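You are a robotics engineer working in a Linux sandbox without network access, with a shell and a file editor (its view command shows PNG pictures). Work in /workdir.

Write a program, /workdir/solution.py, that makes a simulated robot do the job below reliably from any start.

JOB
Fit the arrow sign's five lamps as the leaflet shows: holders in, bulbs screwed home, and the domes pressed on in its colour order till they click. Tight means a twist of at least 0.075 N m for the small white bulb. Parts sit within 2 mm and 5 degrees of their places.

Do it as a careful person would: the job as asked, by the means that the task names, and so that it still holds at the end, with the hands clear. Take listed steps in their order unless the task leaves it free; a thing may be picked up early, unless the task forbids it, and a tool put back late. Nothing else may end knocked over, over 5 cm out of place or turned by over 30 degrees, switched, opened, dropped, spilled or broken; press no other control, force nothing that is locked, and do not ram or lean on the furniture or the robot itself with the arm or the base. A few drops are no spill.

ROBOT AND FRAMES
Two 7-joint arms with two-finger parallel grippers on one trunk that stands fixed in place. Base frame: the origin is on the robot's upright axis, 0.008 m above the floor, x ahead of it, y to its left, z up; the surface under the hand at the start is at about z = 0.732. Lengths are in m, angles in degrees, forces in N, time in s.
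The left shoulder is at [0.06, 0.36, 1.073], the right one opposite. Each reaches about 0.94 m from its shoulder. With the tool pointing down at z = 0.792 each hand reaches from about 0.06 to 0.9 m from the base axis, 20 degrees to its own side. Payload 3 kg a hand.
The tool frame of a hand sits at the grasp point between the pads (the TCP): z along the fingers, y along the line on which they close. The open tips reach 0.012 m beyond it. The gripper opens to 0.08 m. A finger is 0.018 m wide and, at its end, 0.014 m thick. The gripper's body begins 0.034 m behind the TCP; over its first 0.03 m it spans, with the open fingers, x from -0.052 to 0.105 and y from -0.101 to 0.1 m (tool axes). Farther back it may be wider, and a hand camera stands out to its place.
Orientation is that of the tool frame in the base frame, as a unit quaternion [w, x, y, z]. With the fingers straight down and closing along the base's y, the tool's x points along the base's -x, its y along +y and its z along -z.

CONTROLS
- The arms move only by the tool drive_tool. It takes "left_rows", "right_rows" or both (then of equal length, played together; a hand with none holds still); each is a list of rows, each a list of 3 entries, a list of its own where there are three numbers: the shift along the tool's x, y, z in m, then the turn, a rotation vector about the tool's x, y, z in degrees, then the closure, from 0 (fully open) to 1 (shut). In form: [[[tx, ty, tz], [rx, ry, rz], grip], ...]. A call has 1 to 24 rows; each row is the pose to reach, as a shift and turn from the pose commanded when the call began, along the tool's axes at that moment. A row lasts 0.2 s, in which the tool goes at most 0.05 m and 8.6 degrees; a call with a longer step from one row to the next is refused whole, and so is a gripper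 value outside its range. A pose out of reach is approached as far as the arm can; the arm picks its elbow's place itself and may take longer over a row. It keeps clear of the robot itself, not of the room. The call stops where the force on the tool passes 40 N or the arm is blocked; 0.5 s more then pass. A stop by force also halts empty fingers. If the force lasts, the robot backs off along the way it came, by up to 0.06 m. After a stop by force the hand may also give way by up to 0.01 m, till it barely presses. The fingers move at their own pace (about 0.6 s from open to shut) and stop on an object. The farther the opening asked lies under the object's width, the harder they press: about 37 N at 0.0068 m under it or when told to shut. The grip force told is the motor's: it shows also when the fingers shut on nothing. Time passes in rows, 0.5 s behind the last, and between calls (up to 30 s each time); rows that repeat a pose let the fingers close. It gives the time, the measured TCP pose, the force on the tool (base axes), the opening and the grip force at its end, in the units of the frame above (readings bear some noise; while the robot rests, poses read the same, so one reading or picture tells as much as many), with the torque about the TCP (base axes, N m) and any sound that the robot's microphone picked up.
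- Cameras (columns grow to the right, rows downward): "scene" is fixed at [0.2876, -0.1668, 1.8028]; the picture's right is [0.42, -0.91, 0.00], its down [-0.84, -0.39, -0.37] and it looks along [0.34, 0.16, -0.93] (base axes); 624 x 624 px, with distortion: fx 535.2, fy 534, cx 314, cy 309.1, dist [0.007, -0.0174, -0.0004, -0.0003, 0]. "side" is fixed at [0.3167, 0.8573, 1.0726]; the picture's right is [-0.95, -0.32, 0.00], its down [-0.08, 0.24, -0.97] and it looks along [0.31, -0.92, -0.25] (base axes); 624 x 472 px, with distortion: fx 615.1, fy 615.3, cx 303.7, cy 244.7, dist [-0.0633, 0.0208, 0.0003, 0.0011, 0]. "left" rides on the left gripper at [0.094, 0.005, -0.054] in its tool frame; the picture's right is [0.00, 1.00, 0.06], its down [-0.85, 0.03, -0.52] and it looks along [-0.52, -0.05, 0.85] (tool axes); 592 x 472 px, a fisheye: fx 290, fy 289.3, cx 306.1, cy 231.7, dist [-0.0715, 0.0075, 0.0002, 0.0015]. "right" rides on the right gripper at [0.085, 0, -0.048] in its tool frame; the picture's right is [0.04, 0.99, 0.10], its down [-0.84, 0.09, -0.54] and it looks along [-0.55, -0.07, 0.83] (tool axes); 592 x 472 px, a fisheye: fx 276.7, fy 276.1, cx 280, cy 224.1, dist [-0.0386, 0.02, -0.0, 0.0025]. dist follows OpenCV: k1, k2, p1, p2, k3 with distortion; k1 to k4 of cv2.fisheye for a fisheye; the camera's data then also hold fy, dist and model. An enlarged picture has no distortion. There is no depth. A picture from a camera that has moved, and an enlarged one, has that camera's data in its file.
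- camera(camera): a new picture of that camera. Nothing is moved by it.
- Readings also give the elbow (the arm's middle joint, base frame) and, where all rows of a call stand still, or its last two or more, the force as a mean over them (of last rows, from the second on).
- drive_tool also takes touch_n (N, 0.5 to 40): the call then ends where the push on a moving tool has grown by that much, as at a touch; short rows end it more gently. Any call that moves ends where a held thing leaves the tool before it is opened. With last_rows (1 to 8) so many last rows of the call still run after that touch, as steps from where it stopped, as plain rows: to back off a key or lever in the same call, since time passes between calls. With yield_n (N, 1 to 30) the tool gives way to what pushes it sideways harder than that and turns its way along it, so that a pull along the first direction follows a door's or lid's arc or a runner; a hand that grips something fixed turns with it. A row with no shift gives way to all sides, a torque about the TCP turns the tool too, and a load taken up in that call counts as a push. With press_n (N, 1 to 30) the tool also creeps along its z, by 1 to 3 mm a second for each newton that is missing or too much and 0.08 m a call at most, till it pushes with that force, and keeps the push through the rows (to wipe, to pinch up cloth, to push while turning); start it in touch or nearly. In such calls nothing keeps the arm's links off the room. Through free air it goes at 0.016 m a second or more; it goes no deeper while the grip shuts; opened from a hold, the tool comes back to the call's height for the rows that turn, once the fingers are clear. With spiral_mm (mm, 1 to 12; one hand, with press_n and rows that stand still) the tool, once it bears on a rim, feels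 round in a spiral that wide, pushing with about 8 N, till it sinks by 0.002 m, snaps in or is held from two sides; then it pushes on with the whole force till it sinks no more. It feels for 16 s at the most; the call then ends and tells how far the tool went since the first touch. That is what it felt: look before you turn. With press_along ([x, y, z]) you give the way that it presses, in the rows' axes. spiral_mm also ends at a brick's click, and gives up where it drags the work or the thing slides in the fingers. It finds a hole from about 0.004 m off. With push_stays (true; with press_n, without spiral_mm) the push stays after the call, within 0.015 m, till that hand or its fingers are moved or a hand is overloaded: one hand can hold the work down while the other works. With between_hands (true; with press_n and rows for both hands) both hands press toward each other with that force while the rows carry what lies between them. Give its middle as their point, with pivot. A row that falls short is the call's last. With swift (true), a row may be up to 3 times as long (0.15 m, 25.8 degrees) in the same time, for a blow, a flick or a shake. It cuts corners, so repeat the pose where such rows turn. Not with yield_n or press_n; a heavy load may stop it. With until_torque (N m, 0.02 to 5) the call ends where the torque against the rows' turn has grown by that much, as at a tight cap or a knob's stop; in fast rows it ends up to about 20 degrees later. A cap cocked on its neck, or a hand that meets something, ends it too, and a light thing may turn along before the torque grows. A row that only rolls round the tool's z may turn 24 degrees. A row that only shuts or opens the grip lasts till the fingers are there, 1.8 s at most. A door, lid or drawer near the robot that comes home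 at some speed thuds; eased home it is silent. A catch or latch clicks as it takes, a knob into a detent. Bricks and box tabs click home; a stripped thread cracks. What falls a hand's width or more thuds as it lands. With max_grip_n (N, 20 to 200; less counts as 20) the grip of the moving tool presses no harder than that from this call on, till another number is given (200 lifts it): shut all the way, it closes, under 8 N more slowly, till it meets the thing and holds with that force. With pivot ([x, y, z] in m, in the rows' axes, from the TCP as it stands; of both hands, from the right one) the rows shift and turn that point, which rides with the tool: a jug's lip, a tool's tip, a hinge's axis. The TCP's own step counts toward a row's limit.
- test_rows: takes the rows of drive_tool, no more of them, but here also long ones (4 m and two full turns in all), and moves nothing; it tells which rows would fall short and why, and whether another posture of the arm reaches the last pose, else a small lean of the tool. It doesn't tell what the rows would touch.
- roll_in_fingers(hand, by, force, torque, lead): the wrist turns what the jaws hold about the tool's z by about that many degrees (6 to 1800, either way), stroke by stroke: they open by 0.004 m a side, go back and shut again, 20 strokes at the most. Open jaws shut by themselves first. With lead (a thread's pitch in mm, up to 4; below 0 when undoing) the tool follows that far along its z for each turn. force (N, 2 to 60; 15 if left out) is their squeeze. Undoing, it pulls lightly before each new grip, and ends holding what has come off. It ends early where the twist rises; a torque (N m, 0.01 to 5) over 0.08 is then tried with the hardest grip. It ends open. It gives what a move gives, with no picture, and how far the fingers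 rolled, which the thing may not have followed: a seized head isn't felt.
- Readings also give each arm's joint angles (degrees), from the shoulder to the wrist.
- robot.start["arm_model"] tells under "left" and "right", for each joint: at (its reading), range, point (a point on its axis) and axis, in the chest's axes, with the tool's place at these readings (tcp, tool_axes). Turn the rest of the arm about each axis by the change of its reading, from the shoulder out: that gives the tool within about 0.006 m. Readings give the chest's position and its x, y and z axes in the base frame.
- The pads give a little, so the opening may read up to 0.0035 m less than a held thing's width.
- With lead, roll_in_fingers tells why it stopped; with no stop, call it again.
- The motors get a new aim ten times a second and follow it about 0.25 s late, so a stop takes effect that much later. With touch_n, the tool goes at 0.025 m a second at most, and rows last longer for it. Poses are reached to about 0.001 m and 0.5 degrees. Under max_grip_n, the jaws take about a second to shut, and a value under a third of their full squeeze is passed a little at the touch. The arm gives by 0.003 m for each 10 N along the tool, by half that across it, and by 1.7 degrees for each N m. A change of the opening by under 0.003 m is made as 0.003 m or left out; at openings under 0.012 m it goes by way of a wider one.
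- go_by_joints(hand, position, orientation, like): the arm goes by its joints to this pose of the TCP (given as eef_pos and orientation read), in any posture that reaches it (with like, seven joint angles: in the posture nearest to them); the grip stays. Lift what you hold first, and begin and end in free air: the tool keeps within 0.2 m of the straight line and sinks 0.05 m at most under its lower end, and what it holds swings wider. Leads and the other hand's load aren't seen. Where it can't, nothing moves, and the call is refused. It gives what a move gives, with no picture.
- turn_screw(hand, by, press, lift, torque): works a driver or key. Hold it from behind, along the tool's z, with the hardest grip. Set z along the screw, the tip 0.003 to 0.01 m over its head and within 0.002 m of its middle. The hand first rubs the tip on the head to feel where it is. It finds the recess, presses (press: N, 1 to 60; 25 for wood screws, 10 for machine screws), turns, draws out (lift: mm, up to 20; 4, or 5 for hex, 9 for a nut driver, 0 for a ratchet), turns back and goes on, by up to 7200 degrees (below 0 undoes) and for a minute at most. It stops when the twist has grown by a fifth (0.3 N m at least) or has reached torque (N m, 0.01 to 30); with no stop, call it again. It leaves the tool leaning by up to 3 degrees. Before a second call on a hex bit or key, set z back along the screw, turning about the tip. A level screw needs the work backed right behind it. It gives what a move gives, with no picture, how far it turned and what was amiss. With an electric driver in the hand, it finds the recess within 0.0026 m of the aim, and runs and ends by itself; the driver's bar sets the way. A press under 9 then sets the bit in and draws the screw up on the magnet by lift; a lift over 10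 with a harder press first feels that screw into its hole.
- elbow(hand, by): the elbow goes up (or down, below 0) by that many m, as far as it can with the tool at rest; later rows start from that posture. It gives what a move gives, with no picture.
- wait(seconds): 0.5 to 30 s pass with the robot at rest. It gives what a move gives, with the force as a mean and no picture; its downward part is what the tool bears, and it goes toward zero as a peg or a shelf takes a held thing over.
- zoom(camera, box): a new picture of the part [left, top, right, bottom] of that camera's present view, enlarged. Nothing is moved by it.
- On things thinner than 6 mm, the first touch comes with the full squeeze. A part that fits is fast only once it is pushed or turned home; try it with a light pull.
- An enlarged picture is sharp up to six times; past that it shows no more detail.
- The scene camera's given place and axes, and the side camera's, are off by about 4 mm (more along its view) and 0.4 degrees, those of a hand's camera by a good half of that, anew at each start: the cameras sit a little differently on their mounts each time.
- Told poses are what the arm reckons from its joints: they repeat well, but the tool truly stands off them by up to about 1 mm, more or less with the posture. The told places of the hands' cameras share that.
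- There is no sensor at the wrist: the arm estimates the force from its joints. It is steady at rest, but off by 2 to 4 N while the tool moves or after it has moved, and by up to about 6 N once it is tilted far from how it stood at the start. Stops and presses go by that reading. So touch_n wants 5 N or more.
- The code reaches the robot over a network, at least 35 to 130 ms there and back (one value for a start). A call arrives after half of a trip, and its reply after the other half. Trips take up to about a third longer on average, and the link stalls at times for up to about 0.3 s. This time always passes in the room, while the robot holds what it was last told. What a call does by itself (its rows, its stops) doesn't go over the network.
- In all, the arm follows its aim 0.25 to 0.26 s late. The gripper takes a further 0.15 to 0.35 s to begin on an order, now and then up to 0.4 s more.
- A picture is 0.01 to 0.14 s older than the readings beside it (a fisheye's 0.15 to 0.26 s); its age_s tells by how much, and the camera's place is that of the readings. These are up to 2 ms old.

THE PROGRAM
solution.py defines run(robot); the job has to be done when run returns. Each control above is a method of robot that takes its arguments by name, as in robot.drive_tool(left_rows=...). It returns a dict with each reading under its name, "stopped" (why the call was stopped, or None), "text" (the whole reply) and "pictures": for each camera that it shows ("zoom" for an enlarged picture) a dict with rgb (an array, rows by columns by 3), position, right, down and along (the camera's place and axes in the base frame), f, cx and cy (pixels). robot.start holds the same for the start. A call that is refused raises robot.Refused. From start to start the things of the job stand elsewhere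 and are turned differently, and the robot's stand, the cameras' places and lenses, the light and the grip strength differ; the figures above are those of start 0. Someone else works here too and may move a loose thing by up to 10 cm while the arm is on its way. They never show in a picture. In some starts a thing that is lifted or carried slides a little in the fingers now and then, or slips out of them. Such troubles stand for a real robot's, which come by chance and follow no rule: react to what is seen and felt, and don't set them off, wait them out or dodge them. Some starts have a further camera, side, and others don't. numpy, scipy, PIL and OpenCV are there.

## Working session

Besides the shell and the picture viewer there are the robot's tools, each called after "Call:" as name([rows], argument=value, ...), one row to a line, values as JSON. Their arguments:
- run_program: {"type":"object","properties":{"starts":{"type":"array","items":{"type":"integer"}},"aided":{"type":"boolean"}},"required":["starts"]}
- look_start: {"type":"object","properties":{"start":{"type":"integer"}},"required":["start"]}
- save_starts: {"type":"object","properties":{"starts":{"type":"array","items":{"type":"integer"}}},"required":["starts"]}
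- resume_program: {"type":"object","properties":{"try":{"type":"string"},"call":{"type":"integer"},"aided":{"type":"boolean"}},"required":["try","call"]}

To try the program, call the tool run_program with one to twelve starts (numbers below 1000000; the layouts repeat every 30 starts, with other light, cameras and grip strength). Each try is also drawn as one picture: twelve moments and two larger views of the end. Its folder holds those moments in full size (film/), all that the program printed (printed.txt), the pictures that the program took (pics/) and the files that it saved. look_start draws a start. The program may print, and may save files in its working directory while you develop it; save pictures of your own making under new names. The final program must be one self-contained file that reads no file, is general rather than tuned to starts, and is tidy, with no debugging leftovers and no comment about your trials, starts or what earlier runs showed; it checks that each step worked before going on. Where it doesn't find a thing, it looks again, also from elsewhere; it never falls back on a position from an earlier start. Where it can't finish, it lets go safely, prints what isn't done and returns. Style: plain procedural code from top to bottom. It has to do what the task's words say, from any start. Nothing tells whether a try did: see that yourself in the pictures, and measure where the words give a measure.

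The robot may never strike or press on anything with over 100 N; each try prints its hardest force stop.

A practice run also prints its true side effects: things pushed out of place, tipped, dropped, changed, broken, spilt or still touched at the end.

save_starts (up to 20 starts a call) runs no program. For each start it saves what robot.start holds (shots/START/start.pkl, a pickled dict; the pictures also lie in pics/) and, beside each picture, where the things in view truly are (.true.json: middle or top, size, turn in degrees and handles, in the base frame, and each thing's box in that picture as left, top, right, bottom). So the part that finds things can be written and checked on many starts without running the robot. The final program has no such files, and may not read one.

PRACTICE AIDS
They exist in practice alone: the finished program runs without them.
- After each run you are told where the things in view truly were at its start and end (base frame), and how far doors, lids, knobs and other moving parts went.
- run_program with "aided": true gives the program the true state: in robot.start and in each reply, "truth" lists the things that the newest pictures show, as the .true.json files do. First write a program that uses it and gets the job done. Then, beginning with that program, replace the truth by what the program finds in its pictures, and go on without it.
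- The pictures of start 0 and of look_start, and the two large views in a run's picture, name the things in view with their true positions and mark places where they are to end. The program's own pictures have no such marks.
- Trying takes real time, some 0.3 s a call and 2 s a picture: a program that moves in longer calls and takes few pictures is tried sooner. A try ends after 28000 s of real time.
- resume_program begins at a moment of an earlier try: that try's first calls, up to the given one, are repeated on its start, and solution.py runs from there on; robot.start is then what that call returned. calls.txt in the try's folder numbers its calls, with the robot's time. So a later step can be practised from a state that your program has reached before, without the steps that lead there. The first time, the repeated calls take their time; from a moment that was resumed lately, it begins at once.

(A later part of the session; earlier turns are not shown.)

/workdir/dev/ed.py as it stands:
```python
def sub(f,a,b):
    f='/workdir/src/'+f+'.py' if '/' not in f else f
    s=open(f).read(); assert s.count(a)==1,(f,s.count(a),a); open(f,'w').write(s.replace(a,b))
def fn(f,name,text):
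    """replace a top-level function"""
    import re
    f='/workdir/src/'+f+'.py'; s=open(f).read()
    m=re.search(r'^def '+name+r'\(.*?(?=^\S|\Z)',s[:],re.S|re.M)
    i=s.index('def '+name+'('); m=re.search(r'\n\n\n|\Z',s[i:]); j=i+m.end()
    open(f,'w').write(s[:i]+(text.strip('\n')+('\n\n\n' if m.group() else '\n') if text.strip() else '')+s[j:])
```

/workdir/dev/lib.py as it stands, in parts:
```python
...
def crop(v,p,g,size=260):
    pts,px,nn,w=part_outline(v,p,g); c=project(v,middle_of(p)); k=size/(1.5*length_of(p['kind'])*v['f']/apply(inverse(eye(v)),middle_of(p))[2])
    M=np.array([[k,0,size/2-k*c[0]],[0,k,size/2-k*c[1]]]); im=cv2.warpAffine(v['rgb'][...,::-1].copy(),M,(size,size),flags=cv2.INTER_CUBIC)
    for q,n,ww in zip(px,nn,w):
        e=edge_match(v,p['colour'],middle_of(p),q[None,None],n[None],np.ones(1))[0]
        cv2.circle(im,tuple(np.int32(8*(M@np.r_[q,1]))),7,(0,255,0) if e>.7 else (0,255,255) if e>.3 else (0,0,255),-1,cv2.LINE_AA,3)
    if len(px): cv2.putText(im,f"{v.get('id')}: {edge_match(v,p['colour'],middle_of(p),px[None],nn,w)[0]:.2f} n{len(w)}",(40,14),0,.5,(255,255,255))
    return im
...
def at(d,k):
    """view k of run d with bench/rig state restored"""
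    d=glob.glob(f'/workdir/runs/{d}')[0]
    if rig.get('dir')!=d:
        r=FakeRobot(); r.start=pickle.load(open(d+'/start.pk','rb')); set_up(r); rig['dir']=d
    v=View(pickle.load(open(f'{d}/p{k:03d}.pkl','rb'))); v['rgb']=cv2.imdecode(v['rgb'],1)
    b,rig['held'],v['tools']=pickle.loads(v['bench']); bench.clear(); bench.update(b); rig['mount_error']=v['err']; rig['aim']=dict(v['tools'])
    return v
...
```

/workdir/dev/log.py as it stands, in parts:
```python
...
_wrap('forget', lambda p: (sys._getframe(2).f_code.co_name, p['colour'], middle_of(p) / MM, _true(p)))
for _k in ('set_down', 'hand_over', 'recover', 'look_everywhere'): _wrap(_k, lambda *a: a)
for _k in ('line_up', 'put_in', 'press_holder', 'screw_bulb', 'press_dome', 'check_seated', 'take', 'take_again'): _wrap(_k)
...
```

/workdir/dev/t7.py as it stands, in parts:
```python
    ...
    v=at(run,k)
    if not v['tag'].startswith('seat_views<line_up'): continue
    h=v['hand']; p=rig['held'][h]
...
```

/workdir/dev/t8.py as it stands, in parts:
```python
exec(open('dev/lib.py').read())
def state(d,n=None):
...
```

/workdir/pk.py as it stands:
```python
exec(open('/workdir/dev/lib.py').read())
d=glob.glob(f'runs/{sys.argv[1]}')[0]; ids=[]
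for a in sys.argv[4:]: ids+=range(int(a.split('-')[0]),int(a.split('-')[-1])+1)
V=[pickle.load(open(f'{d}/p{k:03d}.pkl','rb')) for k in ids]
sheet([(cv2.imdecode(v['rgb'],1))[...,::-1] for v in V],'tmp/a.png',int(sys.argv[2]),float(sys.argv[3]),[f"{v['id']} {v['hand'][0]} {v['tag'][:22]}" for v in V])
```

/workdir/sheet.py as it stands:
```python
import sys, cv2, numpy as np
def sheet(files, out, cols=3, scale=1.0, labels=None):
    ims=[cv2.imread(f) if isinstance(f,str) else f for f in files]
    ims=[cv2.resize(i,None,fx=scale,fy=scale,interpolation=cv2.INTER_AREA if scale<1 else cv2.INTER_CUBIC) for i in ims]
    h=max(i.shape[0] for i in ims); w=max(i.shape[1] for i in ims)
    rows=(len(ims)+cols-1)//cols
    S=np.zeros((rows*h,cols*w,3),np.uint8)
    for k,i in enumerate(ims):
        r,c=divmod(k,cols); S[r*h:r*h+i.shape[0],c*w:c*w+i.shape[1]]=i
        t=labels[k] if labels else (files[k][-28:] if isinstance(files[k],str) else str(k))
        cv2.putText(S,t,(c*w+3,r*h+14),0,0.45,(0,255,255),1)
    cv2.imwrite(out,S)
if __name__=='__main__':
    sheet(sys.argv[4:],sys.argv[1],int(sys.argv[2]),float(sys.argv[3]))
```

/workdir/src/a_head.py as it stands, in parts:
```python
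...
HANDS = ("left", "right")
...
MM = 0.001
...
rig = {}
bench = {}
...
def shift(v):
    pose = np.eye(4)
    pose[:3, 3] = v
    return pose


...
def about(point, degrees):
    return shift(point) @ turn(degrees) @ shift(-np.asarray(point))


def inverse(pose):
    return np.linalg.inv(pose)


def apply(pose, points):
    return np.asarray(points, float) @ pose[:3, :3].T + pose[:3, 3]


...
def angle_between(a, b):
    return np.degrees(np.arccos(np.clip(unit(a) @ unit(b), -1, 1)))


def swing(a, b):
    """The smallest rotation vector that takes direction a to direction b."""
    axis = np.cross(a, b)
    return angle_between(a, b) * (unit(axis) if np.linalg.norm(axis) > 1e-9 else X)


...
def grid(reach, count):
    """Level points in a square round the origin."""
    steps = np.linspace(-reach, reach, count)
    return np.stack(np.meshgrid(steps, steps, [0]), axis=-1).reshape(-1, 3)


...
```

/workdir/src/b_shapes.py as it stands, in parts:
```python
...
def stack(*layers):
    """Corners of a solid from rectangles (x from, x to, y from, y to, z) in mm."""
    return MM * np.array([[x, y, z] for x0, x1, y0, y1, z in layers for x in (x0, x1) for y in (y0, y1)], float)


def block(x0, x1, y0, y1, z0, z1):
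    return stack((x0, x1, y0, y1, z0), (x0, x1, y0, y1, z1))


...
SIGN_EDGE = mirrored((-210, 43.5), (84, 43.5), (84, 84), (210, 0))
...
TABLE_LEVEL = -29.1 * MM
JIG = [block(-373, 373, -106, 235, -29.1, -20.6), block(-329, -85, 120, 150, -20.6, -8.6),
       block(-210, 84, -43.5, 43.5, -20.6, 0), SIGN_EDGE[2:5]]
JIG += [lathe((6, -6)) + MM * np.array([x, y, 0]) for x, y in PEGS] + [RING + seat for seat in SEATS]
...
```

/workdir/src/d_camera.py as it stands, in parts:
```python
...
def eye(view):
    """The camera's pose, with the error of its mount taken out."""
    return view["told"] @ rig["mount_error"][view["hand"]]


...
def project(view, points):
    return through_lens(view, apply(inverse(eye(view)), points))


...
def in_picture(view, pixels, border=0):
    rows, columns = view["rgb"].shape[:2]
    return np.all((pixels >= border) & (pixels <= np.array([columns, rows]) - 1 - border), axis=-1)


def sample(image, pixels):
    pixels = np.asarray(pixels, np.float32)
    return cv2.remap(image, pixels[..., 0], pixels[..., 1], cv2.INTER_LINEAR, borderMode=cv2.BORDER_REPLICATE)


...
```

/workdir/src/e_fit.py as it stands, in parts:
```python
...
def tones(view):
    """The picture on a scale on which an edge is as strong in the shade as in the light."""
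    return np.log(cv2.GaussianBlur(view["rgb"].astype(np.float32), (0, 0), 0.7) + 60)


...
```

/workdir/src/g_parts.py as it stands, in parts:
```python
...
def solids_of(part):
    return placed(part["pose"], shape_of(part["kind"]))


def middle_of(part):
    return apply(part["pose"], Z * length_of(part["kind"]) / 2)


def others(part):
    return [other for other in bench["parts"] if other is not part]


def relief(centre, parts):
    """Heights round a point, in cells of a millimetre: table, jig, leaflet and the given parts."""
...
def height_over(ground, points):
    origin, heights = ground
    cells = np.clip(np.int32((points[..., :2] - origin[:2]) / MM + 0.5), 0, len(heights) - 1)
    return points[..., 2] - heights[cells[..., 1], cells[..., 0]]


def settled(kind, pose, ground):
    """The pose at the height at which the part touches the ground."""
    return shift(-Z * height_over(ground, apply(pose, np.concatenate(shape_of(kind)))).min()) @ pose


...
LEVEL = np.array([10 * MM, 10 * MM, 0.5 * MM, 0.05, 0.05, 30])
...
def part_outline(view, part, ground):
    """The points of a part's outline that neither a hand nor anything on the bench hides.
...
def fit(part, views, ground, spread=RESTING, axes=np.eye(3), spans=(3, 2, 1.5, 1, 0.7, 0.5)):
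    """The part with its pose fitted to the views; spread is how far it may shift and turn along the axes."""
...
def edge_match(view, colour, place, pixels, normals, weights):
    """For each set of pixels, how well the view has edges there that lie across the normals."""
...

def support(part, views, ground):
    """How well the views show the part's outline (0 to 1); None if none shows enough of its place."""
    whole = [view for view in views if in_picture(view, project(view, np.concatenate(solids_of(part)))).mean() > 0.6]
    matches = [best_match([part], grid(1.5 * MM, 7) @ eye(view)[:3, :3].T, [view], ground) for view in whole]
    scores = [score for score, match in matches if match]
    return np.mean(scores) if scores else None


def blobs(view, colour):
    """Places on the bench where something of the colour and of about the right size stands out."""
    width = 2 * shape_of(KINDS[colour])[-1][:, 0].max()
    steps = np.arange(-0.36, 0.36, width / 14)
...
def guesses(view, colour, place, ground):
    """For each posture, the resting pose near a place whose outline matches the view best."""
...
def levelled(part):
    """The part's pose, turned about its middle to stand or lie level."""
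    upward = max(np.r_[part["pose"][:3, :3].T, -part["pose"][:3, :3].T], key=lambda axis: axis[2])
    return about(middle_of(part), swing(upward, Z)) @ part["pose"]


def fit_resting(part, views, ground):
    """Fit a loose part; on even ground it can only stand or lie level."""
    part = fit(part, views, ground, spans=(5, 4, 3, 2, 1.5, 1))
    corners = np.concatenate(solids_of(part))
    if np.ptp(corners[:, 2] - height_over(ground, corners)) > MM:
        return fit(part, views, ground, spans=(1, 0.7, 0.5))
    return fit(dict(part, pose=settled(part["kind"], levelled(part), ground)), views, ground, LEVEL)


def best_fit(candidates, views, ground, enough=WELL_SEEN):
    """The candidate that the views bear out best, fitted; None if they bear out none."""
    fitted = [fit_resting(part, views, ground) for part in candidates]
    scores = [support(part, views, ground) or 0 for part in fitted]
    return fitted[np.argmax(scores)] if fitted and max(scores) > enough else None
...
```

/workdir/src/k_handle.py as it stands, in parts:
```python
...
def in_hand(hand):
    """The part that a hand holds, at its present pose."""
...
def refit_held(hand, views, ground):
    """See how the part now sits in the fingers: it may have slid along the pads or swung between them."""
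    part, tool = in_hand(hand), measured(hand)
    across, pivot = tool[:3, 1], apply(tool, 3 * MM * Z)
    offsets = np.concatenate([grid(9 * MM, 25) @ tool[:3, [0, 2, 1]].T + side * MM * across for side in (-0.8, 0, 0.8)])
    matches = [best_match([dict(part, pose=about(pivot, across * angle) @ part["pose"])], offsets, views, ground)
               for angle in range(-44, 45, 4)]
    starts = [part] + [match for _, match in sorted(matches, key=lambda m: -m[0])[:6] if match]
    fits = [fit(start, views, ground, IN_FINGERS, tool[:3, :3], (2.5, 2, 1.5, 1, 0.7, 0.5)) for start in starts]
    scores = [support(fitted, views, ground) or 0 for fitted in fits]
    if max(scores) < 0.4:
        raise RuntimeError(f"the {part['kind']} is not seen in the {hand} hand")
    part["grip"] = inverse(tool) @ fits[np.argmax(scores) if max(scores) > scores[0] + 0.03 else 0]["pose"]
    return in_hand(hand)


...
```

View /workdir/tmp/a.png

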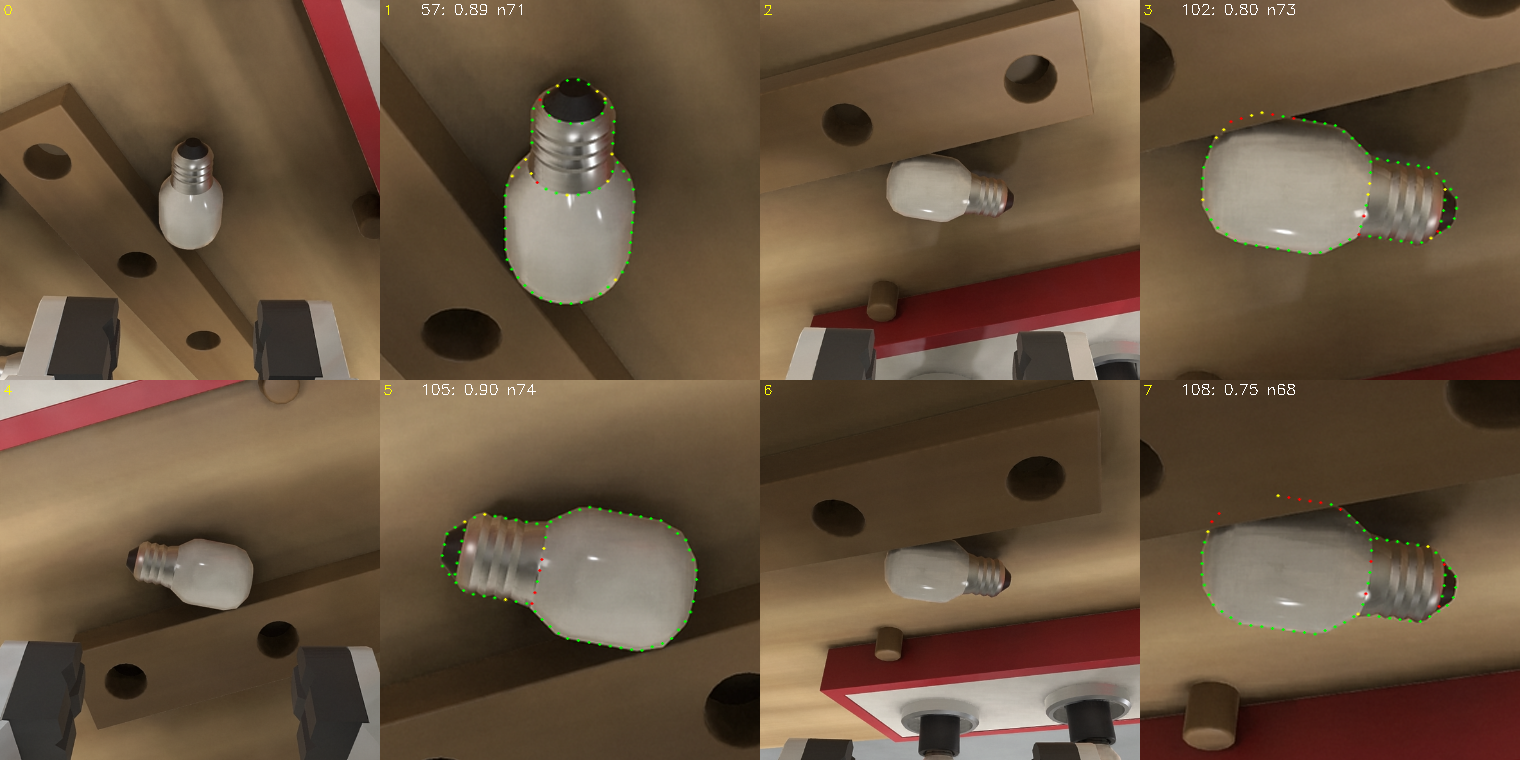

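```bash
cd /workdir && cat > dev/t9.py <<'E'
exec(open('dev/lib.py').read())
ims=[]
for run in sys.argv[1:]:
    V=[at(run,k) for k in range(6,18)]; at(run,20); s=bench['size']
    row=[]
    for name,(x0,x1,y0,y1,z) in dict(rack=(-329,-85,120,150,-8.6)).items():
        cell=.25; gx,gy=np.meshgrid(np.arange(x0-12,x1+12,cell),np.arange(y1+10,y0-10,-cell))
        P=apply(bench['jig'],np.stack([gx,gy,gx*0+z],-1)*MM*s)
        c=P.mean((0,1)); W=sorted([v for v in V if in_picture(v,project(v,P[::20,::20])).mean()>.8],key=lambda v:np.linalg.norm(eye(v)[:3,3]-c))[:2]
        for v in W[:1]:
            im=sample(v['rgb'],project(v,P))[...,::-1].copy(); im=np.uint8(np.clip(im*(150/np.median(im[...,2])),0,255))
            for x in np.arange(x0,x1+1,4):
                for y in (y0,y1): cv2.circle(im,(int((x-x0+12)/cell),int((y1+10-y)/cell)),1,(255,255,0),-1)
            for y in np.arange(y0,y1,4):
                for x in (x0,x1): cv2.circle(im,(int((x-x0+12)/cell),int((y1+10-y)/cell)),1,(255,255,0),-1)
            cv2.putText(im,f"{run} s={s:.3f} cam {np.int32(apply(inverse(bench['jig']),eye(v)[:3,3])/MM)}",(40,14),0,.5,(255,255,255)); ims.append(im)
cv2.imwrite('tmp/a.png',np.vstack(ims))
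E
python3 dev/t9.py 021_start14 021_start1 021_start24 021_start6 016_start28 021_start4
```

```text
(no output)
```

View /workdir/tmp/a.png

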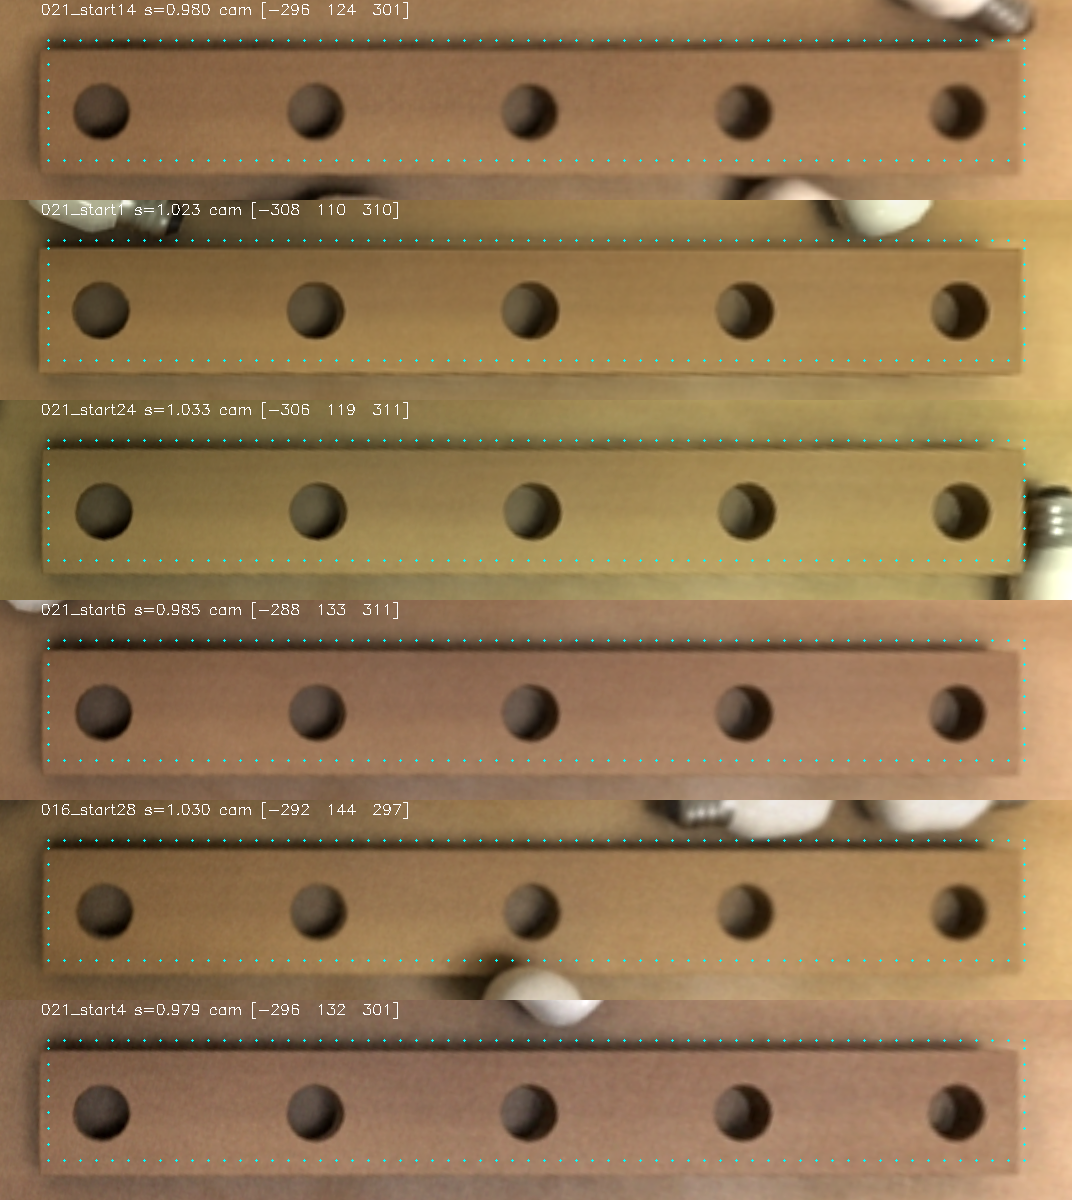

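```bash
cd /workdir && cat > dev/t10.py <<'E'
exec(open('dev/lib.py').read())
# accumulate edge strength over (offset, z) for the jig's top edges
E={'rack y0':((-325,116.6),(-90,116.6),(0,1),-8.6),'rack y1':((-325,147.7),(-90,147.7),(0,1),-8.6),'rack x0':((-330.8,119),(-330.8,145),(1,0),-8.6),'rack x1':((-86,119),(-86,145),(1,0),-8.6),
'board y0':((-360,-106),(360,-106),(0,1),-20.6),'board y1':((-360,235),(360,235),(0,1),-20.6),'board x0':((-373,-100),(-373,230),(1,0),-20.6),'board x1':((373,-100),(373,230),(1,0),-20.6),
'sign y0':((-200,-43.5),(80,-43.5),(0,1),0),'sign y1':((-200,43.5),(80,43.5),(0,1),0),'sign x0':((-210,-40),(-210,40),(1,0),0)}
o=np.arange(-6,6.01,.25); A={k:np.zeros((len(o),len(o))) for k in E}; N={k:0 for k in E}
for run in sys.argv[1:]:
    n=len(glob.glob(f'runs/{run}/p*.pkl'))
    for k in range(4,n):
        v=at(run,k)
        if 'seat_views' in v['tag'] or 'hand_over' in v['tag']: continue
        at(run,20); s=bench['size']; T=tones(v)
        for name,(a,b,nn,z) in E.items():
            if 'sign' in name and k>22: continue
            L=np.c_[np.linspace(a,b,40),np.full(40,z)]; W=apply(bench['jig'],L*MM*s)
            ok=in_picture(v,project(v,W),25)&(np.linalg.norm(W-eye(v)[:3,3],axis=1)<.42)
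            if ok.sum()<5: continue
            n3=np.r_[nn,0]; G=(o[:,None,None]*Z+o[None,:,None]*n3).reshape(-1,1,3)
            P=L[ok][None]+G; f=lambda P:sample(T,project(v,apply(bench['jig'],P*MM*s)))
            e=np.linalg.norm((f(P+.4*n3)-f(P-.4*n3)).mean(1),axis=-1).reshape(len(o),len(o)); A[name]+=e/(e.max()+.02); N[name]+=1
ims=[]
for k in E:
    i,j=np.unravel_index(A[k].argmax(),A[k].shape); print(k,N[k],'at',np.dot(E[k][0],E[k][2])+o[j],'z',E[k][3]+o[i])
    im=cv2.applyColorMap(np.uint8(255*A[k][::-1]/A[k].max()),cv2.COLORMAP_JET); im=cv2.resize(im,None,fx=4,fy=4,interpolation=0); cv2.putText(im,k,(30,14),0,.5,(255,255,255)); cv2.circle(im,(98,98),3,(0,0,0)); ims.append(im)
sheet(ims,'tmp/a.png',6,1)
E
python3 dev/t10.py 021_start14 021_start24 021_start6 021_start2
```

```text
rack y0 63 at 116.85 z -8.85
rack y1 72 at 147.95 z -8.85
rack x0 34 at -330.8 z -8.6
rack x1 46 at -85.75 z -8.85
board y0 86 at -106.75 z -21.85
board y1 102 at 236.25 z -20.35
board x0 63 at -372.5 z -21.1
board x1 39 at 372.25 z -21.35
sign y0 31 at -39.0 z 6.0
sign y1 29 at 37.5 z 6.0
sign x0 27 at -210.5 z 0.25
```

View /workdir/tmp/a.png

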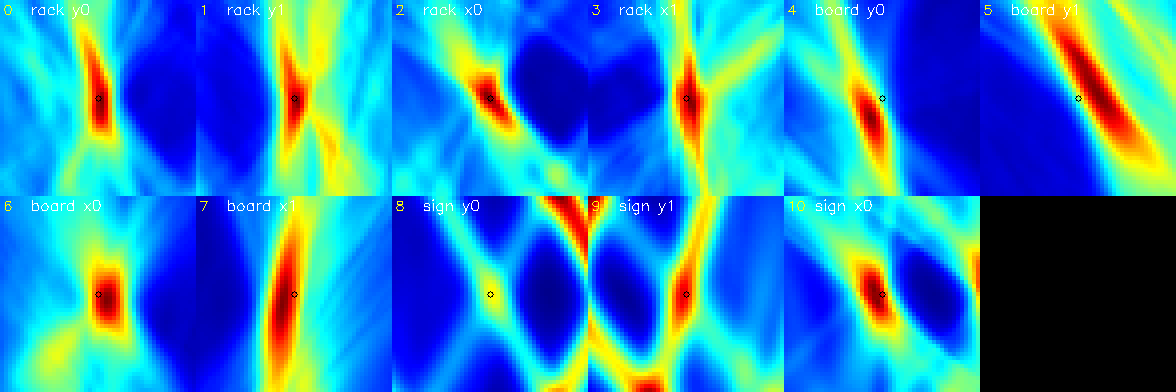

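```bash
cd /workdir && awk '/fit_part ======= black 4/,/^#204/' runs/021_start24/moves.txt | cut -c1-170 | sed 's/ q=\[[^]]*\]*//' | head -48; python3 pk.py 021_start24 4 0.6 45 46 47 48; grep -A3 "^#135" runs/021_start1/notes.txt | cut -c1-150 | head -5
```

```text
#135 p44 fit_part ======= black 4 real 404 sim 231.2
#135 p44 come_down left black foot 3.09 at [718.3 218.3 748.7] w 21.68 28.68 yaw 56.22 [ 8.3 -5.6  0. ]
[136] t=236.1 l  p=[0.7184, 0.2187, 0.8635] F=[0.0, 1.6, 1.2] w=0.0294 g=0.0
[138] t=237.6 l  p=[0.7187, 0.2193, 0.8058] F=[-0.6, 0.8, 1.0] w=0.0294 g=0.2
#139 p46 forget come_down black [726.7 230.3 742.1] err [-0.3  0.3  0.1] tilt 90/91
[140] t=238.8 l  p=[0.7191, 0.219, 0.7961] F=[0.3, 1.1, 1.5] w=0.0294 g=0.1
[141] t=239.6 l {'max_grip_n': 20} p=[0.719, 0.2191, 0.796] F=[0.5, 1.0, 1.3] w=0.0294 g=0.3
[142] t=242.4 l {'touch_n': 8} p=[0.719, 0.2186, 0.7462] F=[1.2, -0.4, 1.4] w=0.0294 g=0.1
#142 p46 come_down: left black foot 2.32 at [719.1 219.2 746. ] w 21.68 28.68 yaw 55.53 [ 8.2 -5.7  0. ]
#142 p46 close_on err [-0.3  0.3  0.1] tilt 90/91
[143] t=243.5 l {'max_grip_n': 40} p=[0.719, 0.2186, 0.7463] F=[1.4, -0.5, 1.4] w=0.0218 g=38.6
[144] t=245.7 l  p=[0.7192, 0.2199, 0.867] F=[-1.1, 1.1, 0.2] w=0.0218 g=39.5
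#144 p46 pick_up: got 21.8
#144 p46 hand_over left
[145] t=246.6 r  p=[0.5997, -0.2409, 0.8661] F=[2.7, 0.1, -1.4] w=0.0294 g=0.0
[146] t=248.6 r  p=[0.5401, -0.4204, 0.9509] F=[3.1, -1.3, -0.5] w=0.0294 g=0.1
[147] t=253.5 l  p=[0.5095, 0.0418, 0.8866] F=[2.1, 0.5, 0.7] w=0.0218 g=39.0
[148] t=255.4 l  p=[0.4602, 0.0001, 0.8916] F=[1.0, -1.3, 1.3] w=0.0218 g=39.3
[149] t=256.6 r {'max_grip_n': 20} p=[0.5401, -0.4203, 0.9509] F=[0.5, 0.8, -0.5] w=0.0506 g=0.1
[150] t=260.3 r  p=[0.4589, -0.064, 0.939] F=[1.2, -0.4, -1.8] w=0.0506 g=0.1
#152 p48 refit_held [2.  0.  3.9] [-56.4  -0.    9.9]
#152 p48 refit_held: [-7.2 -0.1  8.6] [-51.1   0.2  25.9] err [ -0.1 -12.2   0.6] tilt 67/52 0.89 0.23
[153] t=262.3 r {'max_grip_n': 20} p=[0.4588, -0.0639, 0.9389] F=[0.7, -0.4, -1.9] w=0.0358 g=0.1
[154] t=263.7 r  p=[0.46, -0.0762, 0.9191] F=[0.3, -1.0, -0.7] w=0.0358 g=0.1
[155] t=266.7 r {'touch_n': 8} p=[0.4599, -0.0397, 0.9035] F=[-0.3, -0.4, -1.9] w=0.0358 g=0.1
#155 p48 close_on err [ -0.1 -12.4   0.6] tilt 67/52
[156] t=268.0 r {'max_grip_n': 40} p=[0.4604, -0.0411, 0.9037] F=[-0.1, -4.7, -0.5] w=0.0 g=30.2
[157] t=269.2 r {'max_grip_n': 20} p=[0.4601, -0.0397, 0.904] F=[0.7, -0.1, -0.6] w=0.0269 g=0.0
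#157 p48 !! close_on RuntimeError('the right hand closed to 0 mm on the holder')
#157 p48 recover
[158] t=270.7 r  p=[0.4597, -0.0764, 0.9193] F=[-0.2, 0.2, 1.2] w=0.0269 g=0.1
[159] t=272.1 l  p=[0.4598, 0.0306, 0.9174] F=[2.8, -0.9, 1.3] w=0.0218 g=39.3
#159 p48 set_down left
[160] t=275.9 r  p=[0.5413, -0.4237, 0.9506] F=[3.5, -0.1, -1.5] w=0.0269 g=0.1
[161] t=280.8 l  p=[0.3991, -0.0042, 0.7984] F=[-1.3, 0.0, 1.1] w=0.0218 g=39.0
[162] t=281.7 l  p=[0.3992, -0.0034, 0.765] F=[-3.3, 2.6, 2.1] w=0.0218 g=39.0
[163] t=284.5 l {'touch_n': 6} p=[0.4001, -0.0036, 0.7471] F=[-2.3, -0.6, 2.5] w=0.0218 g=38.9
[164] t=285.7 l {'max_grip_n': 20} p=[0.4001, -0.0036, 0.7472] F=[-2.4, -0.4, 2.7] w=0.0317 g=0.0
[165] t=287.8 l  p=[0.3997, -0.0038, 0.8665] F=[0.4, 0.5, -0.1] w=0.0317 g=0.0
#165 p48 come_down left black foot 1.29 at [413.   -3.7 746.7] w 21.68 32.68 yaw 0.38 [-0.   0.1  0. ]
[166] t=289.0 l  p=[0.4001, -0.0045, 0.9215] F=[-1.8, -0.3, -0.1] w=0.0317 g=0.1
[167] t=293.7 l {'position': [0.54, 0.36, 0.95], 'like': [0, 0, 0, 135, 0, 45, -45], 'orientation': [0.0, 0.38, 0.92, 0.0]} p=[0.5398, 0.3601, 0.952] F=[0.7, 0.0, -0.6] w
[168] t=296.6 l  p=[0.4137, -0.0034, 0.8596] F=[-1.6, 1.2, 2.6] w=0.0317 g=0.0
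[170] t=298.1 l  p=[0.4046, -0.0071, 0.8051] F=[2.1, 2.1, 1.4] w=0.0317 g=0.1
#171 p50 forget come_down black [417.   -6.  742.6] err [0.  0.  0.6] tilt 90/91
[172] t=299.3 l  p=[0.4049, -0.0074, 0.7958] F=[0.3, 2.3, 1.6] w=0.0317 g=0.1
[173] t=300.1 l {'max_grip_n': 20} p=[0.4049, -0.0074, 0.7959] F=[0.3, 2.2, 1.3] w=0.0317 g=0.1
[174] t=303.0 l {'touch_n': 8} p=[0.405, -0.0078, 0.7452] F=[2.0, 1.4, 1.5] w=0.0317 g=0.1
#135 p46 refit_held [ 2.7 -0.   6.9] [-57.3   0.   -0. ]
#135 p46 refit_held: [ 6.8 -0.4  1.6] [-57.2   0.3   3.5] err [-0.   4.3 -0.4] tilt 49/46 0.42 0.43
#138 p46 close_on err [-0.1  4.1 -0.4] tilt 49/46
#146 p48 seat score 0.86 304
#146 p48 seat_offset: [-0.5  4.   0. ]
```

View /workdir/tmp/a.png

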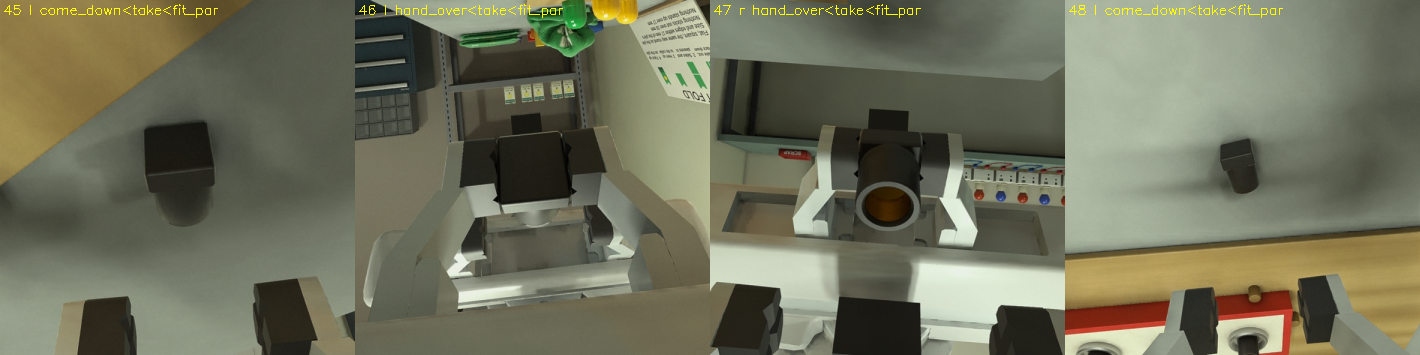

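```bash
cd /workdir && python3 - <<'E'
exec(open('dev/ed.py').read())
sub('b_shapes','''JIG = [block(-373, 373, -106, 235, -29.1, -20.6), block(-329, -85, 120, 150, -20.6, -8.6),
       block(-210, 84, -43.5, 43.5, -20.6, 0), SIGN_EDGE[2:5]]''','''JIG = [block(-372.5, 372.5, -106.8, 236.5, -29.1, -20.7), block(-330.8, -85.7, 116.8, 148, -20.7, -8.7),
       block(-210, 84, -43.5, 43.5, -20.7, 0), SIGN_EDGE[2:5]]''')
fn('g_parts','fit_resting','''
def fit_resting(part, views, ground):
    """Fit a loose part. On even ground it stands or lies level, but a bulb may also tip onto its screw."""
    part = fit(part, views, ground, spans=(5, 4, 3, 2, 1.5, 1))
    corners = np.concatenate(solids_of(part))
    if np.ptp(corners[:, 2] - height_over(ground, corners)) > MM:
        return fit(part, views, ground, spans=(1, 0.7, 0.5))
    poses = [levelled(part)]
    if part["kind"] == "bulb":
        poses.append(about(middle_of(part), 13.5 * np.cross(poses[0][:3, 2], Z)) @ poses[0])
    fits = [fit(dict(part, pose=settled(part["kind"], pose, ground)), views, ground, LEVEL) for pose in poses]
    return max(fits, key=lambda fitted: support(fitted, views, ground) or 0)
''')
fn('g_parts','best_match','''
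def match_scores(part, offsets, view, ground):
    """How well the view shows the part's outline when shifted by each of the offsets, and how much of it is in sight."""
    _, pixels, normals, weights = part_outline(view, part, ground)
    if len(pixels) < 20:
        return np.zeros(len(offsets)), 0.0
    middle = middle_of(part)
    moves = project(view, middle + offsets) - project(view, middle)
    return edge_match(view, part["colour"], middle, pixels + moves[:, None], normals, weights), weights.sum()


def best_match(candidates, offsets, views, ground):
    """The score and the candidate, shifted by one of the offsets, whose outline matches the views best.

    The candidate is None where no view shows enough of it.
    """
    best = (0, None)
    for part in candidates:
        scores, amounts = zip(*(match_scores(part, offsets, view, ground) for view in views))
        if any(amounts):
            mean = np.average(scores, axis=0, weights=amounts)
            if best[1] is None or mean.max() > best[0]:
                best = (mean.max(), dict(part, pose=shift(offsets[mean.argmax()]) @ part["pose"]))
    return best
''')
fn('g_parts','support','''
def support(part, views, ground):
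    """How well the views show the part's outline (0 to 1); None if none shows enough of its place."""
    scores, amounts = [], []
    for view in views:
        if in_picture(view, project(view, np.concatenate(solids_of(part)))).mean() > 0.6:
            shifted, amount = match_scores(part, grid(1.5 * MM, 7) @ eye(view)[:3, :3].T, view, ground)
            scores.append(shifted.max())
            amounts.append(amount)
    return np.average(scores, weights=amounts) if any(amounts) else None
''')
E
cat > dev/t11.py <<'E'
exec(open('dev/lib.py').read())
# bulbs at the second look before a grip: fitted tilt against the truth
from collections import Counter
C=Counter()
for d in sys.argv[1:]:
  for f in sorted(glob.glob(f'/workdir/runs/{d}/p*.pkl')):
    run=f.split('/')[-2]; k=int(f[-7:-4]); v=at(run,k)
    if not v['tag'].startswith(('come_down','pick_up')) or not bench['parts']: continue
    u=at(run,k-1); v=at(run,k)
    if not u['tag'].startswith(('come_down','pick_up')) or u['tool'][2,3]-v['tool'][2,3]<.03: continue
    c=np.array(v['rgb'].shape[1::-1])/2
    p=min(bench['parts'],key=lambda p:np.linalg.norm(project(v,middle_of(p))-c))
    if p['kind']!='bulb': continue
    g=relief(middle_of(p),others(p)); q=fit_resting(p,[u,v],g)
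    t=min([t for t in v['truth'] if 'bulb' in t['name']],key=lambda t:np.linalg.norm(middle_of(p)-t['centre']))
    a=round(angle_between(Z,q['pose'][:3,2])); C[a,t['tilt']]+=1
    if abs(a-t['tilt'])>5: print(run,k,a,t['tilt'],(middle_of(q)-t['centre'])/MM,support(q,[u,v],g),support(p,[u,v],g))
print(C)
E
python3 dev/t11.py '021*' '016*' '015*'
```

```text
021_start14 74 0 77 [-4.7  -0.75 10.33] 0.5705666462727579 0.5813314670929518
Counter({(90, 90): 108, (89, 90): 5, (76, 77): 4, (88, 90): 4, (77, 77): 2, (102, 104): 1, (0, 77): 1, (59, 59): 1, (66, 67): 1, (100, 101): 1, (2, 0): 1, (72, 72): 1})
```

```bash
cd /workdir && grep "p7[3-6] " runs/021_start14/notes.txt | cut -c1-170 | head; cat > tmp/q.py <<'E'
exec(open('dev/lib.py').read())
v=at('021_start14',73); c=np.array(v['rgb'].shape[1::-1])/2
p=min(bench['parts'],key=lambda p:np.linalg.norm(project(v,middle_of(p))-c)); g=relief(middle_of(p),others(p)); ims=[]
for q in [p]+guesses(v,'white',middle_of(p),g):
    f=fit_resting(q,[v],g); print(angle_between(Z,q['pose'][:3,2]),angle_between(Z,f['pose'][:3,2]),support(f,[v],g)); ims.append(crop(v,f,g))
sheet(ims,'tmp/a.png',5,1)
E
python3 tmp/q.py
```

```text
#276 p73 forget come_down white [827.1 148.2 751.7] err [0.1 0.2 0.7] tilt 102/104
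#279 p73 come_down: left white carry 5.61 at [827.6 155.2 757.2] w 20.57 31.57 yaw -99.71 [-3.  -6.4  0. ]
#279 p73 close_on err [0.1 0.2 0.7] tilt 102/104
#281 p73 pick_up: got 19.2
#281 p73 set_down left
#286 p73 come_down right white foot 1.26 at [412.7  -6.5 752.5] w 12.73 23.73 yaw 3.89 [ 0.  -0.3  0. ]
#291 p75 forget come_down white [427.   -5.9 748.6] err [1.  0.1 0.6] tilt 90/77
#294 p75 come_down: right white foot 1.41 at [411.4  -7.1 751.6] w 12.73 23.73 yaw 4.36 [ 0. -0.  0.]
#294 p75 close_on err [1.  0.1 0.6] tilt 90/77
#296 p75 pick_up: got 11.3
89.72022850852285 76.49961082984156 0.8910108310674928
90.0 76.49961428569756 0.8913813451896992
90.0 76.50001307590973 0.6313488797494642
62.0 76.49961071740576 0.8913304812408498
0.0 6.24831663367431e-05 0.7469929192340928
```

View /workdir/tmp/a.png

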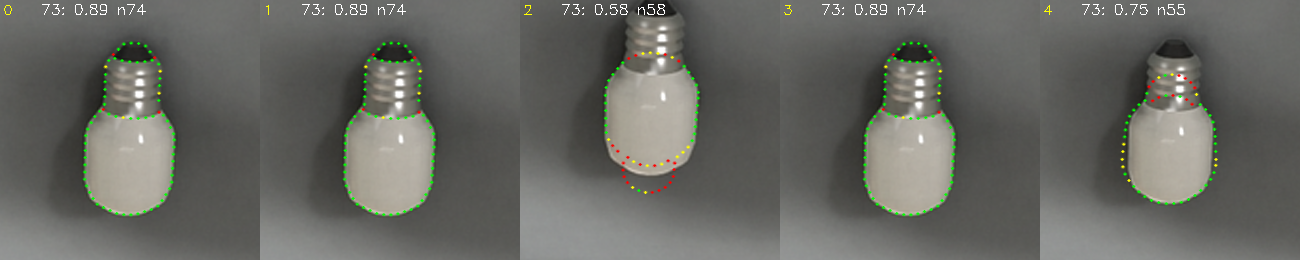

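```bash
cd /workdir && cat > dev/t12.py <<'E'
exec(open('dev/lib.py').read())
# hand-overs: refit against the truth
kind=sys.argv[1]; ims=[]; E=[]
for d in sys.argv[2:]:
  for f in sorted(glob.glob(f'/workdir/runs/{d}/p*.pkl')):
    run=f.split('/')[-2]; k=int(f[-7:-4]); v=at(run,k)
    if not v['tag'].startswith('hand_over') or v['hand']!='left': continue
    w=at(run,k+1); h=[h for h in HANDS if rig['held'][h]][0]; p=rig['held'][h]
    if p['kind']!=kind: continue
    measured=lambda h:w['tools'][h]; opening=lambda h:.02
    g=relief(middle_of(in_hand(h)),[]); s0=[support(p,[x],g) for x in (v,w)]; p0=dict(p)
    t=min([t for t in w['truth'] if kind in t['name']],key=lambda t:np.linalg.norm(middle_of(p)-t['centre'])); e0=(middle_of(p)-t['centre'])/MM
    try: q=refit_held(h,[v,w],g)
    except RuntimeError as e: print(e); q=p
    e=(middle_of(q)-t['centre'])/MM; E.append(np.linalg.norm(e))
    if kind=='holder' or E[-1]>2:
        print(run,k,h,e0,e,round(angle_between(Z,q['pose'][:3,2])),t['tilt'],np.array(s0,float),np.array([support(q,[x],g) for x in (v,w)],float))
        ims+=[crop(x,p0,g,250) for x in ((v,w) if h=='left' else (w,v))]
print(len(E),np.percentile(E,[50,90,100]))
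if ims: sheet(ims,'tmp/a.png',6,1)
E
python3 dev/t12.py holder '021*' '016*' '015*'
```

```text
021_start1 44 left [ 0.22 -1.72 -0.51] [-0.03  4.35 -0.37] 49 46 [0.22 0.32] [0.42 0.43]
021_start14 50 left [-0.63  0.72 -0.84] [-0.62  3.67 -1.01] 49 46 [0.55 0.49] [0.46 0.56]
021_start15 51 right [ 0.26  1.01 -1.33] [ 0.95 -2.78 -0.58] 49 45 [0.34 0.53] [0.46 0.56]
021_start24 46 left [-0.02 -0.33  0.47] [-0.1   2.33  0.07] 54 52 [0.43 0.3 ] [0.58 0.42]
021_start24 50 left [ 0.21  0.59 -0.38] [-0.08 -1.04  0.03] 51 47 [0.5  0.47] [0.45 0.54]
016_start7 46 left [-0.72  0.94  0.1 ] [-0.16  0.85  0.42] 46 46 [0.54 0.45] [0.59 0.46]
015_start5 42 right [ 0.09 -0.15  0.19] [0.07 0.06 0.11] 47 46 [0.44 0.79] [0.44 0.86]
7 [2.34 4.06 4.36]
```

View /workdir/tmp/a.png

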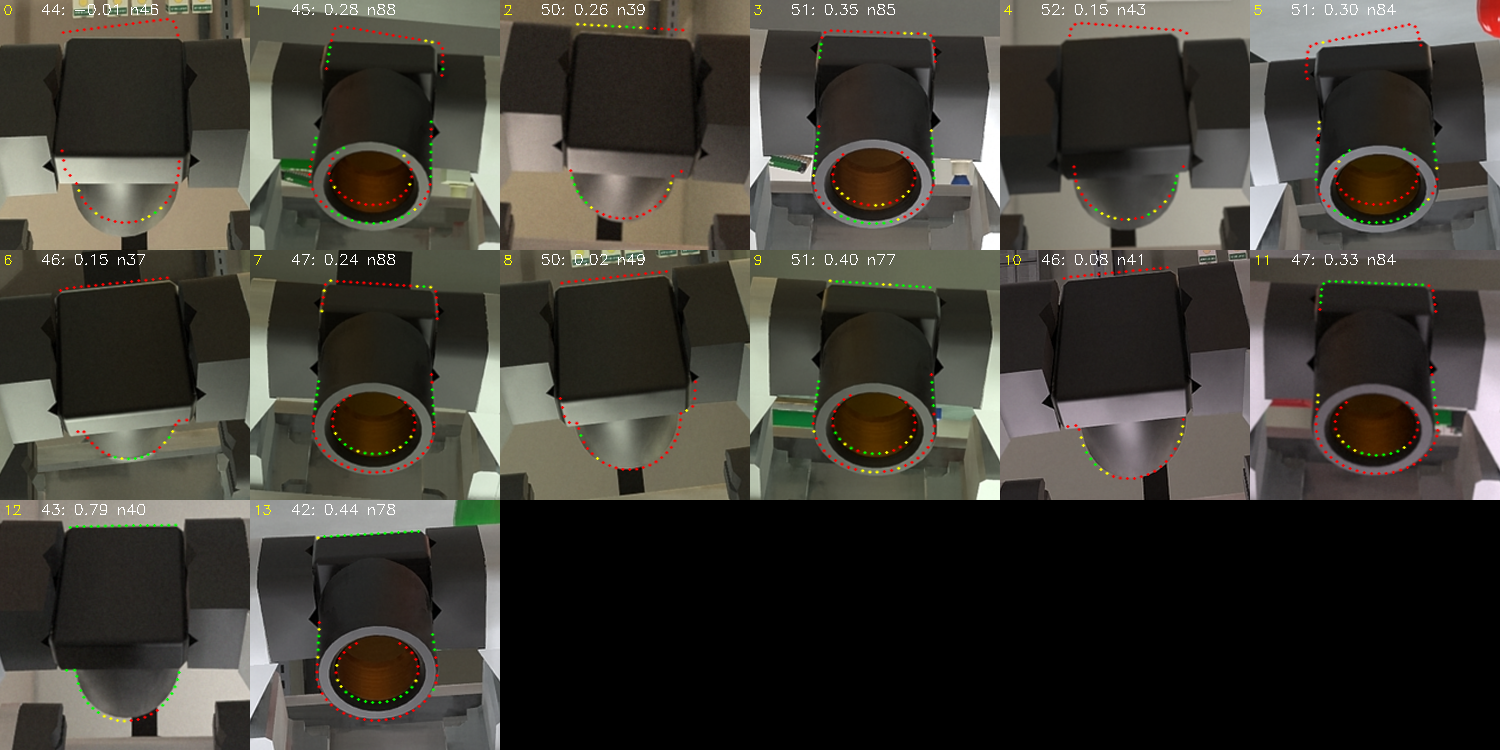

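```bash
cd /workdir && python3 - <<'E'
s=open('dev/t12.py').read()
s=s.replace("    g=relief(","""    if os.environ.get('W'):
        p['colour']='white'; G=p['grip']; a=max(np.r_[G[:3,:2].T,-G[:3,:2].T],key=lambda a:a[1]); p['grip']=about(G[:3,3],swing(a,Y))@G
    g=relief(""")
open('dev/t12.py','w').write(s)
E
W=1 python3 dev/t12.py holder '021*' '016*' '015*'
```

```text
021_start1 44 left [ 0.22 -1.72 -0.51] [0.08 1.03 0.77] 46 46 [0.36 0.81] [0.86 0.9 ]
021_start14 50 left [-0.63  0.72 -0.84] [-0.5   0.63  0.01] 46 46 [0.71 0.93] [0.78 0.95]
021_start15 51 right [ 0.26  1.01 -1.33] [0.76 0.81 0.48] 46 45 [0.85 0.83] [0.89 0.91]
021_start24 46 left [-0.02 -0.33  0.47] [ 0.14 -0.8   1.05] 52 52 [0.74 0.86] [0.76 0.88]
021_start24 50 left [ 0.21  0.59 -0.38] [ 0.02 -0.65  0.42] 47 47 [0.64 0.93] [0.83 0.91]
016_start7 46 left [-0.72  0.94  0.1 ] [-0.31  0.68  0.45] 46 46 [0.69 0.88] [0.8  0.89]
015_start5 42 right [ 0.09 -0.15  0.19] [ 0.08 -0.07  0.08] 47 46 [0.91 0.87] [0.94 0.96]
7 [0.87 1.3  1.33]
```

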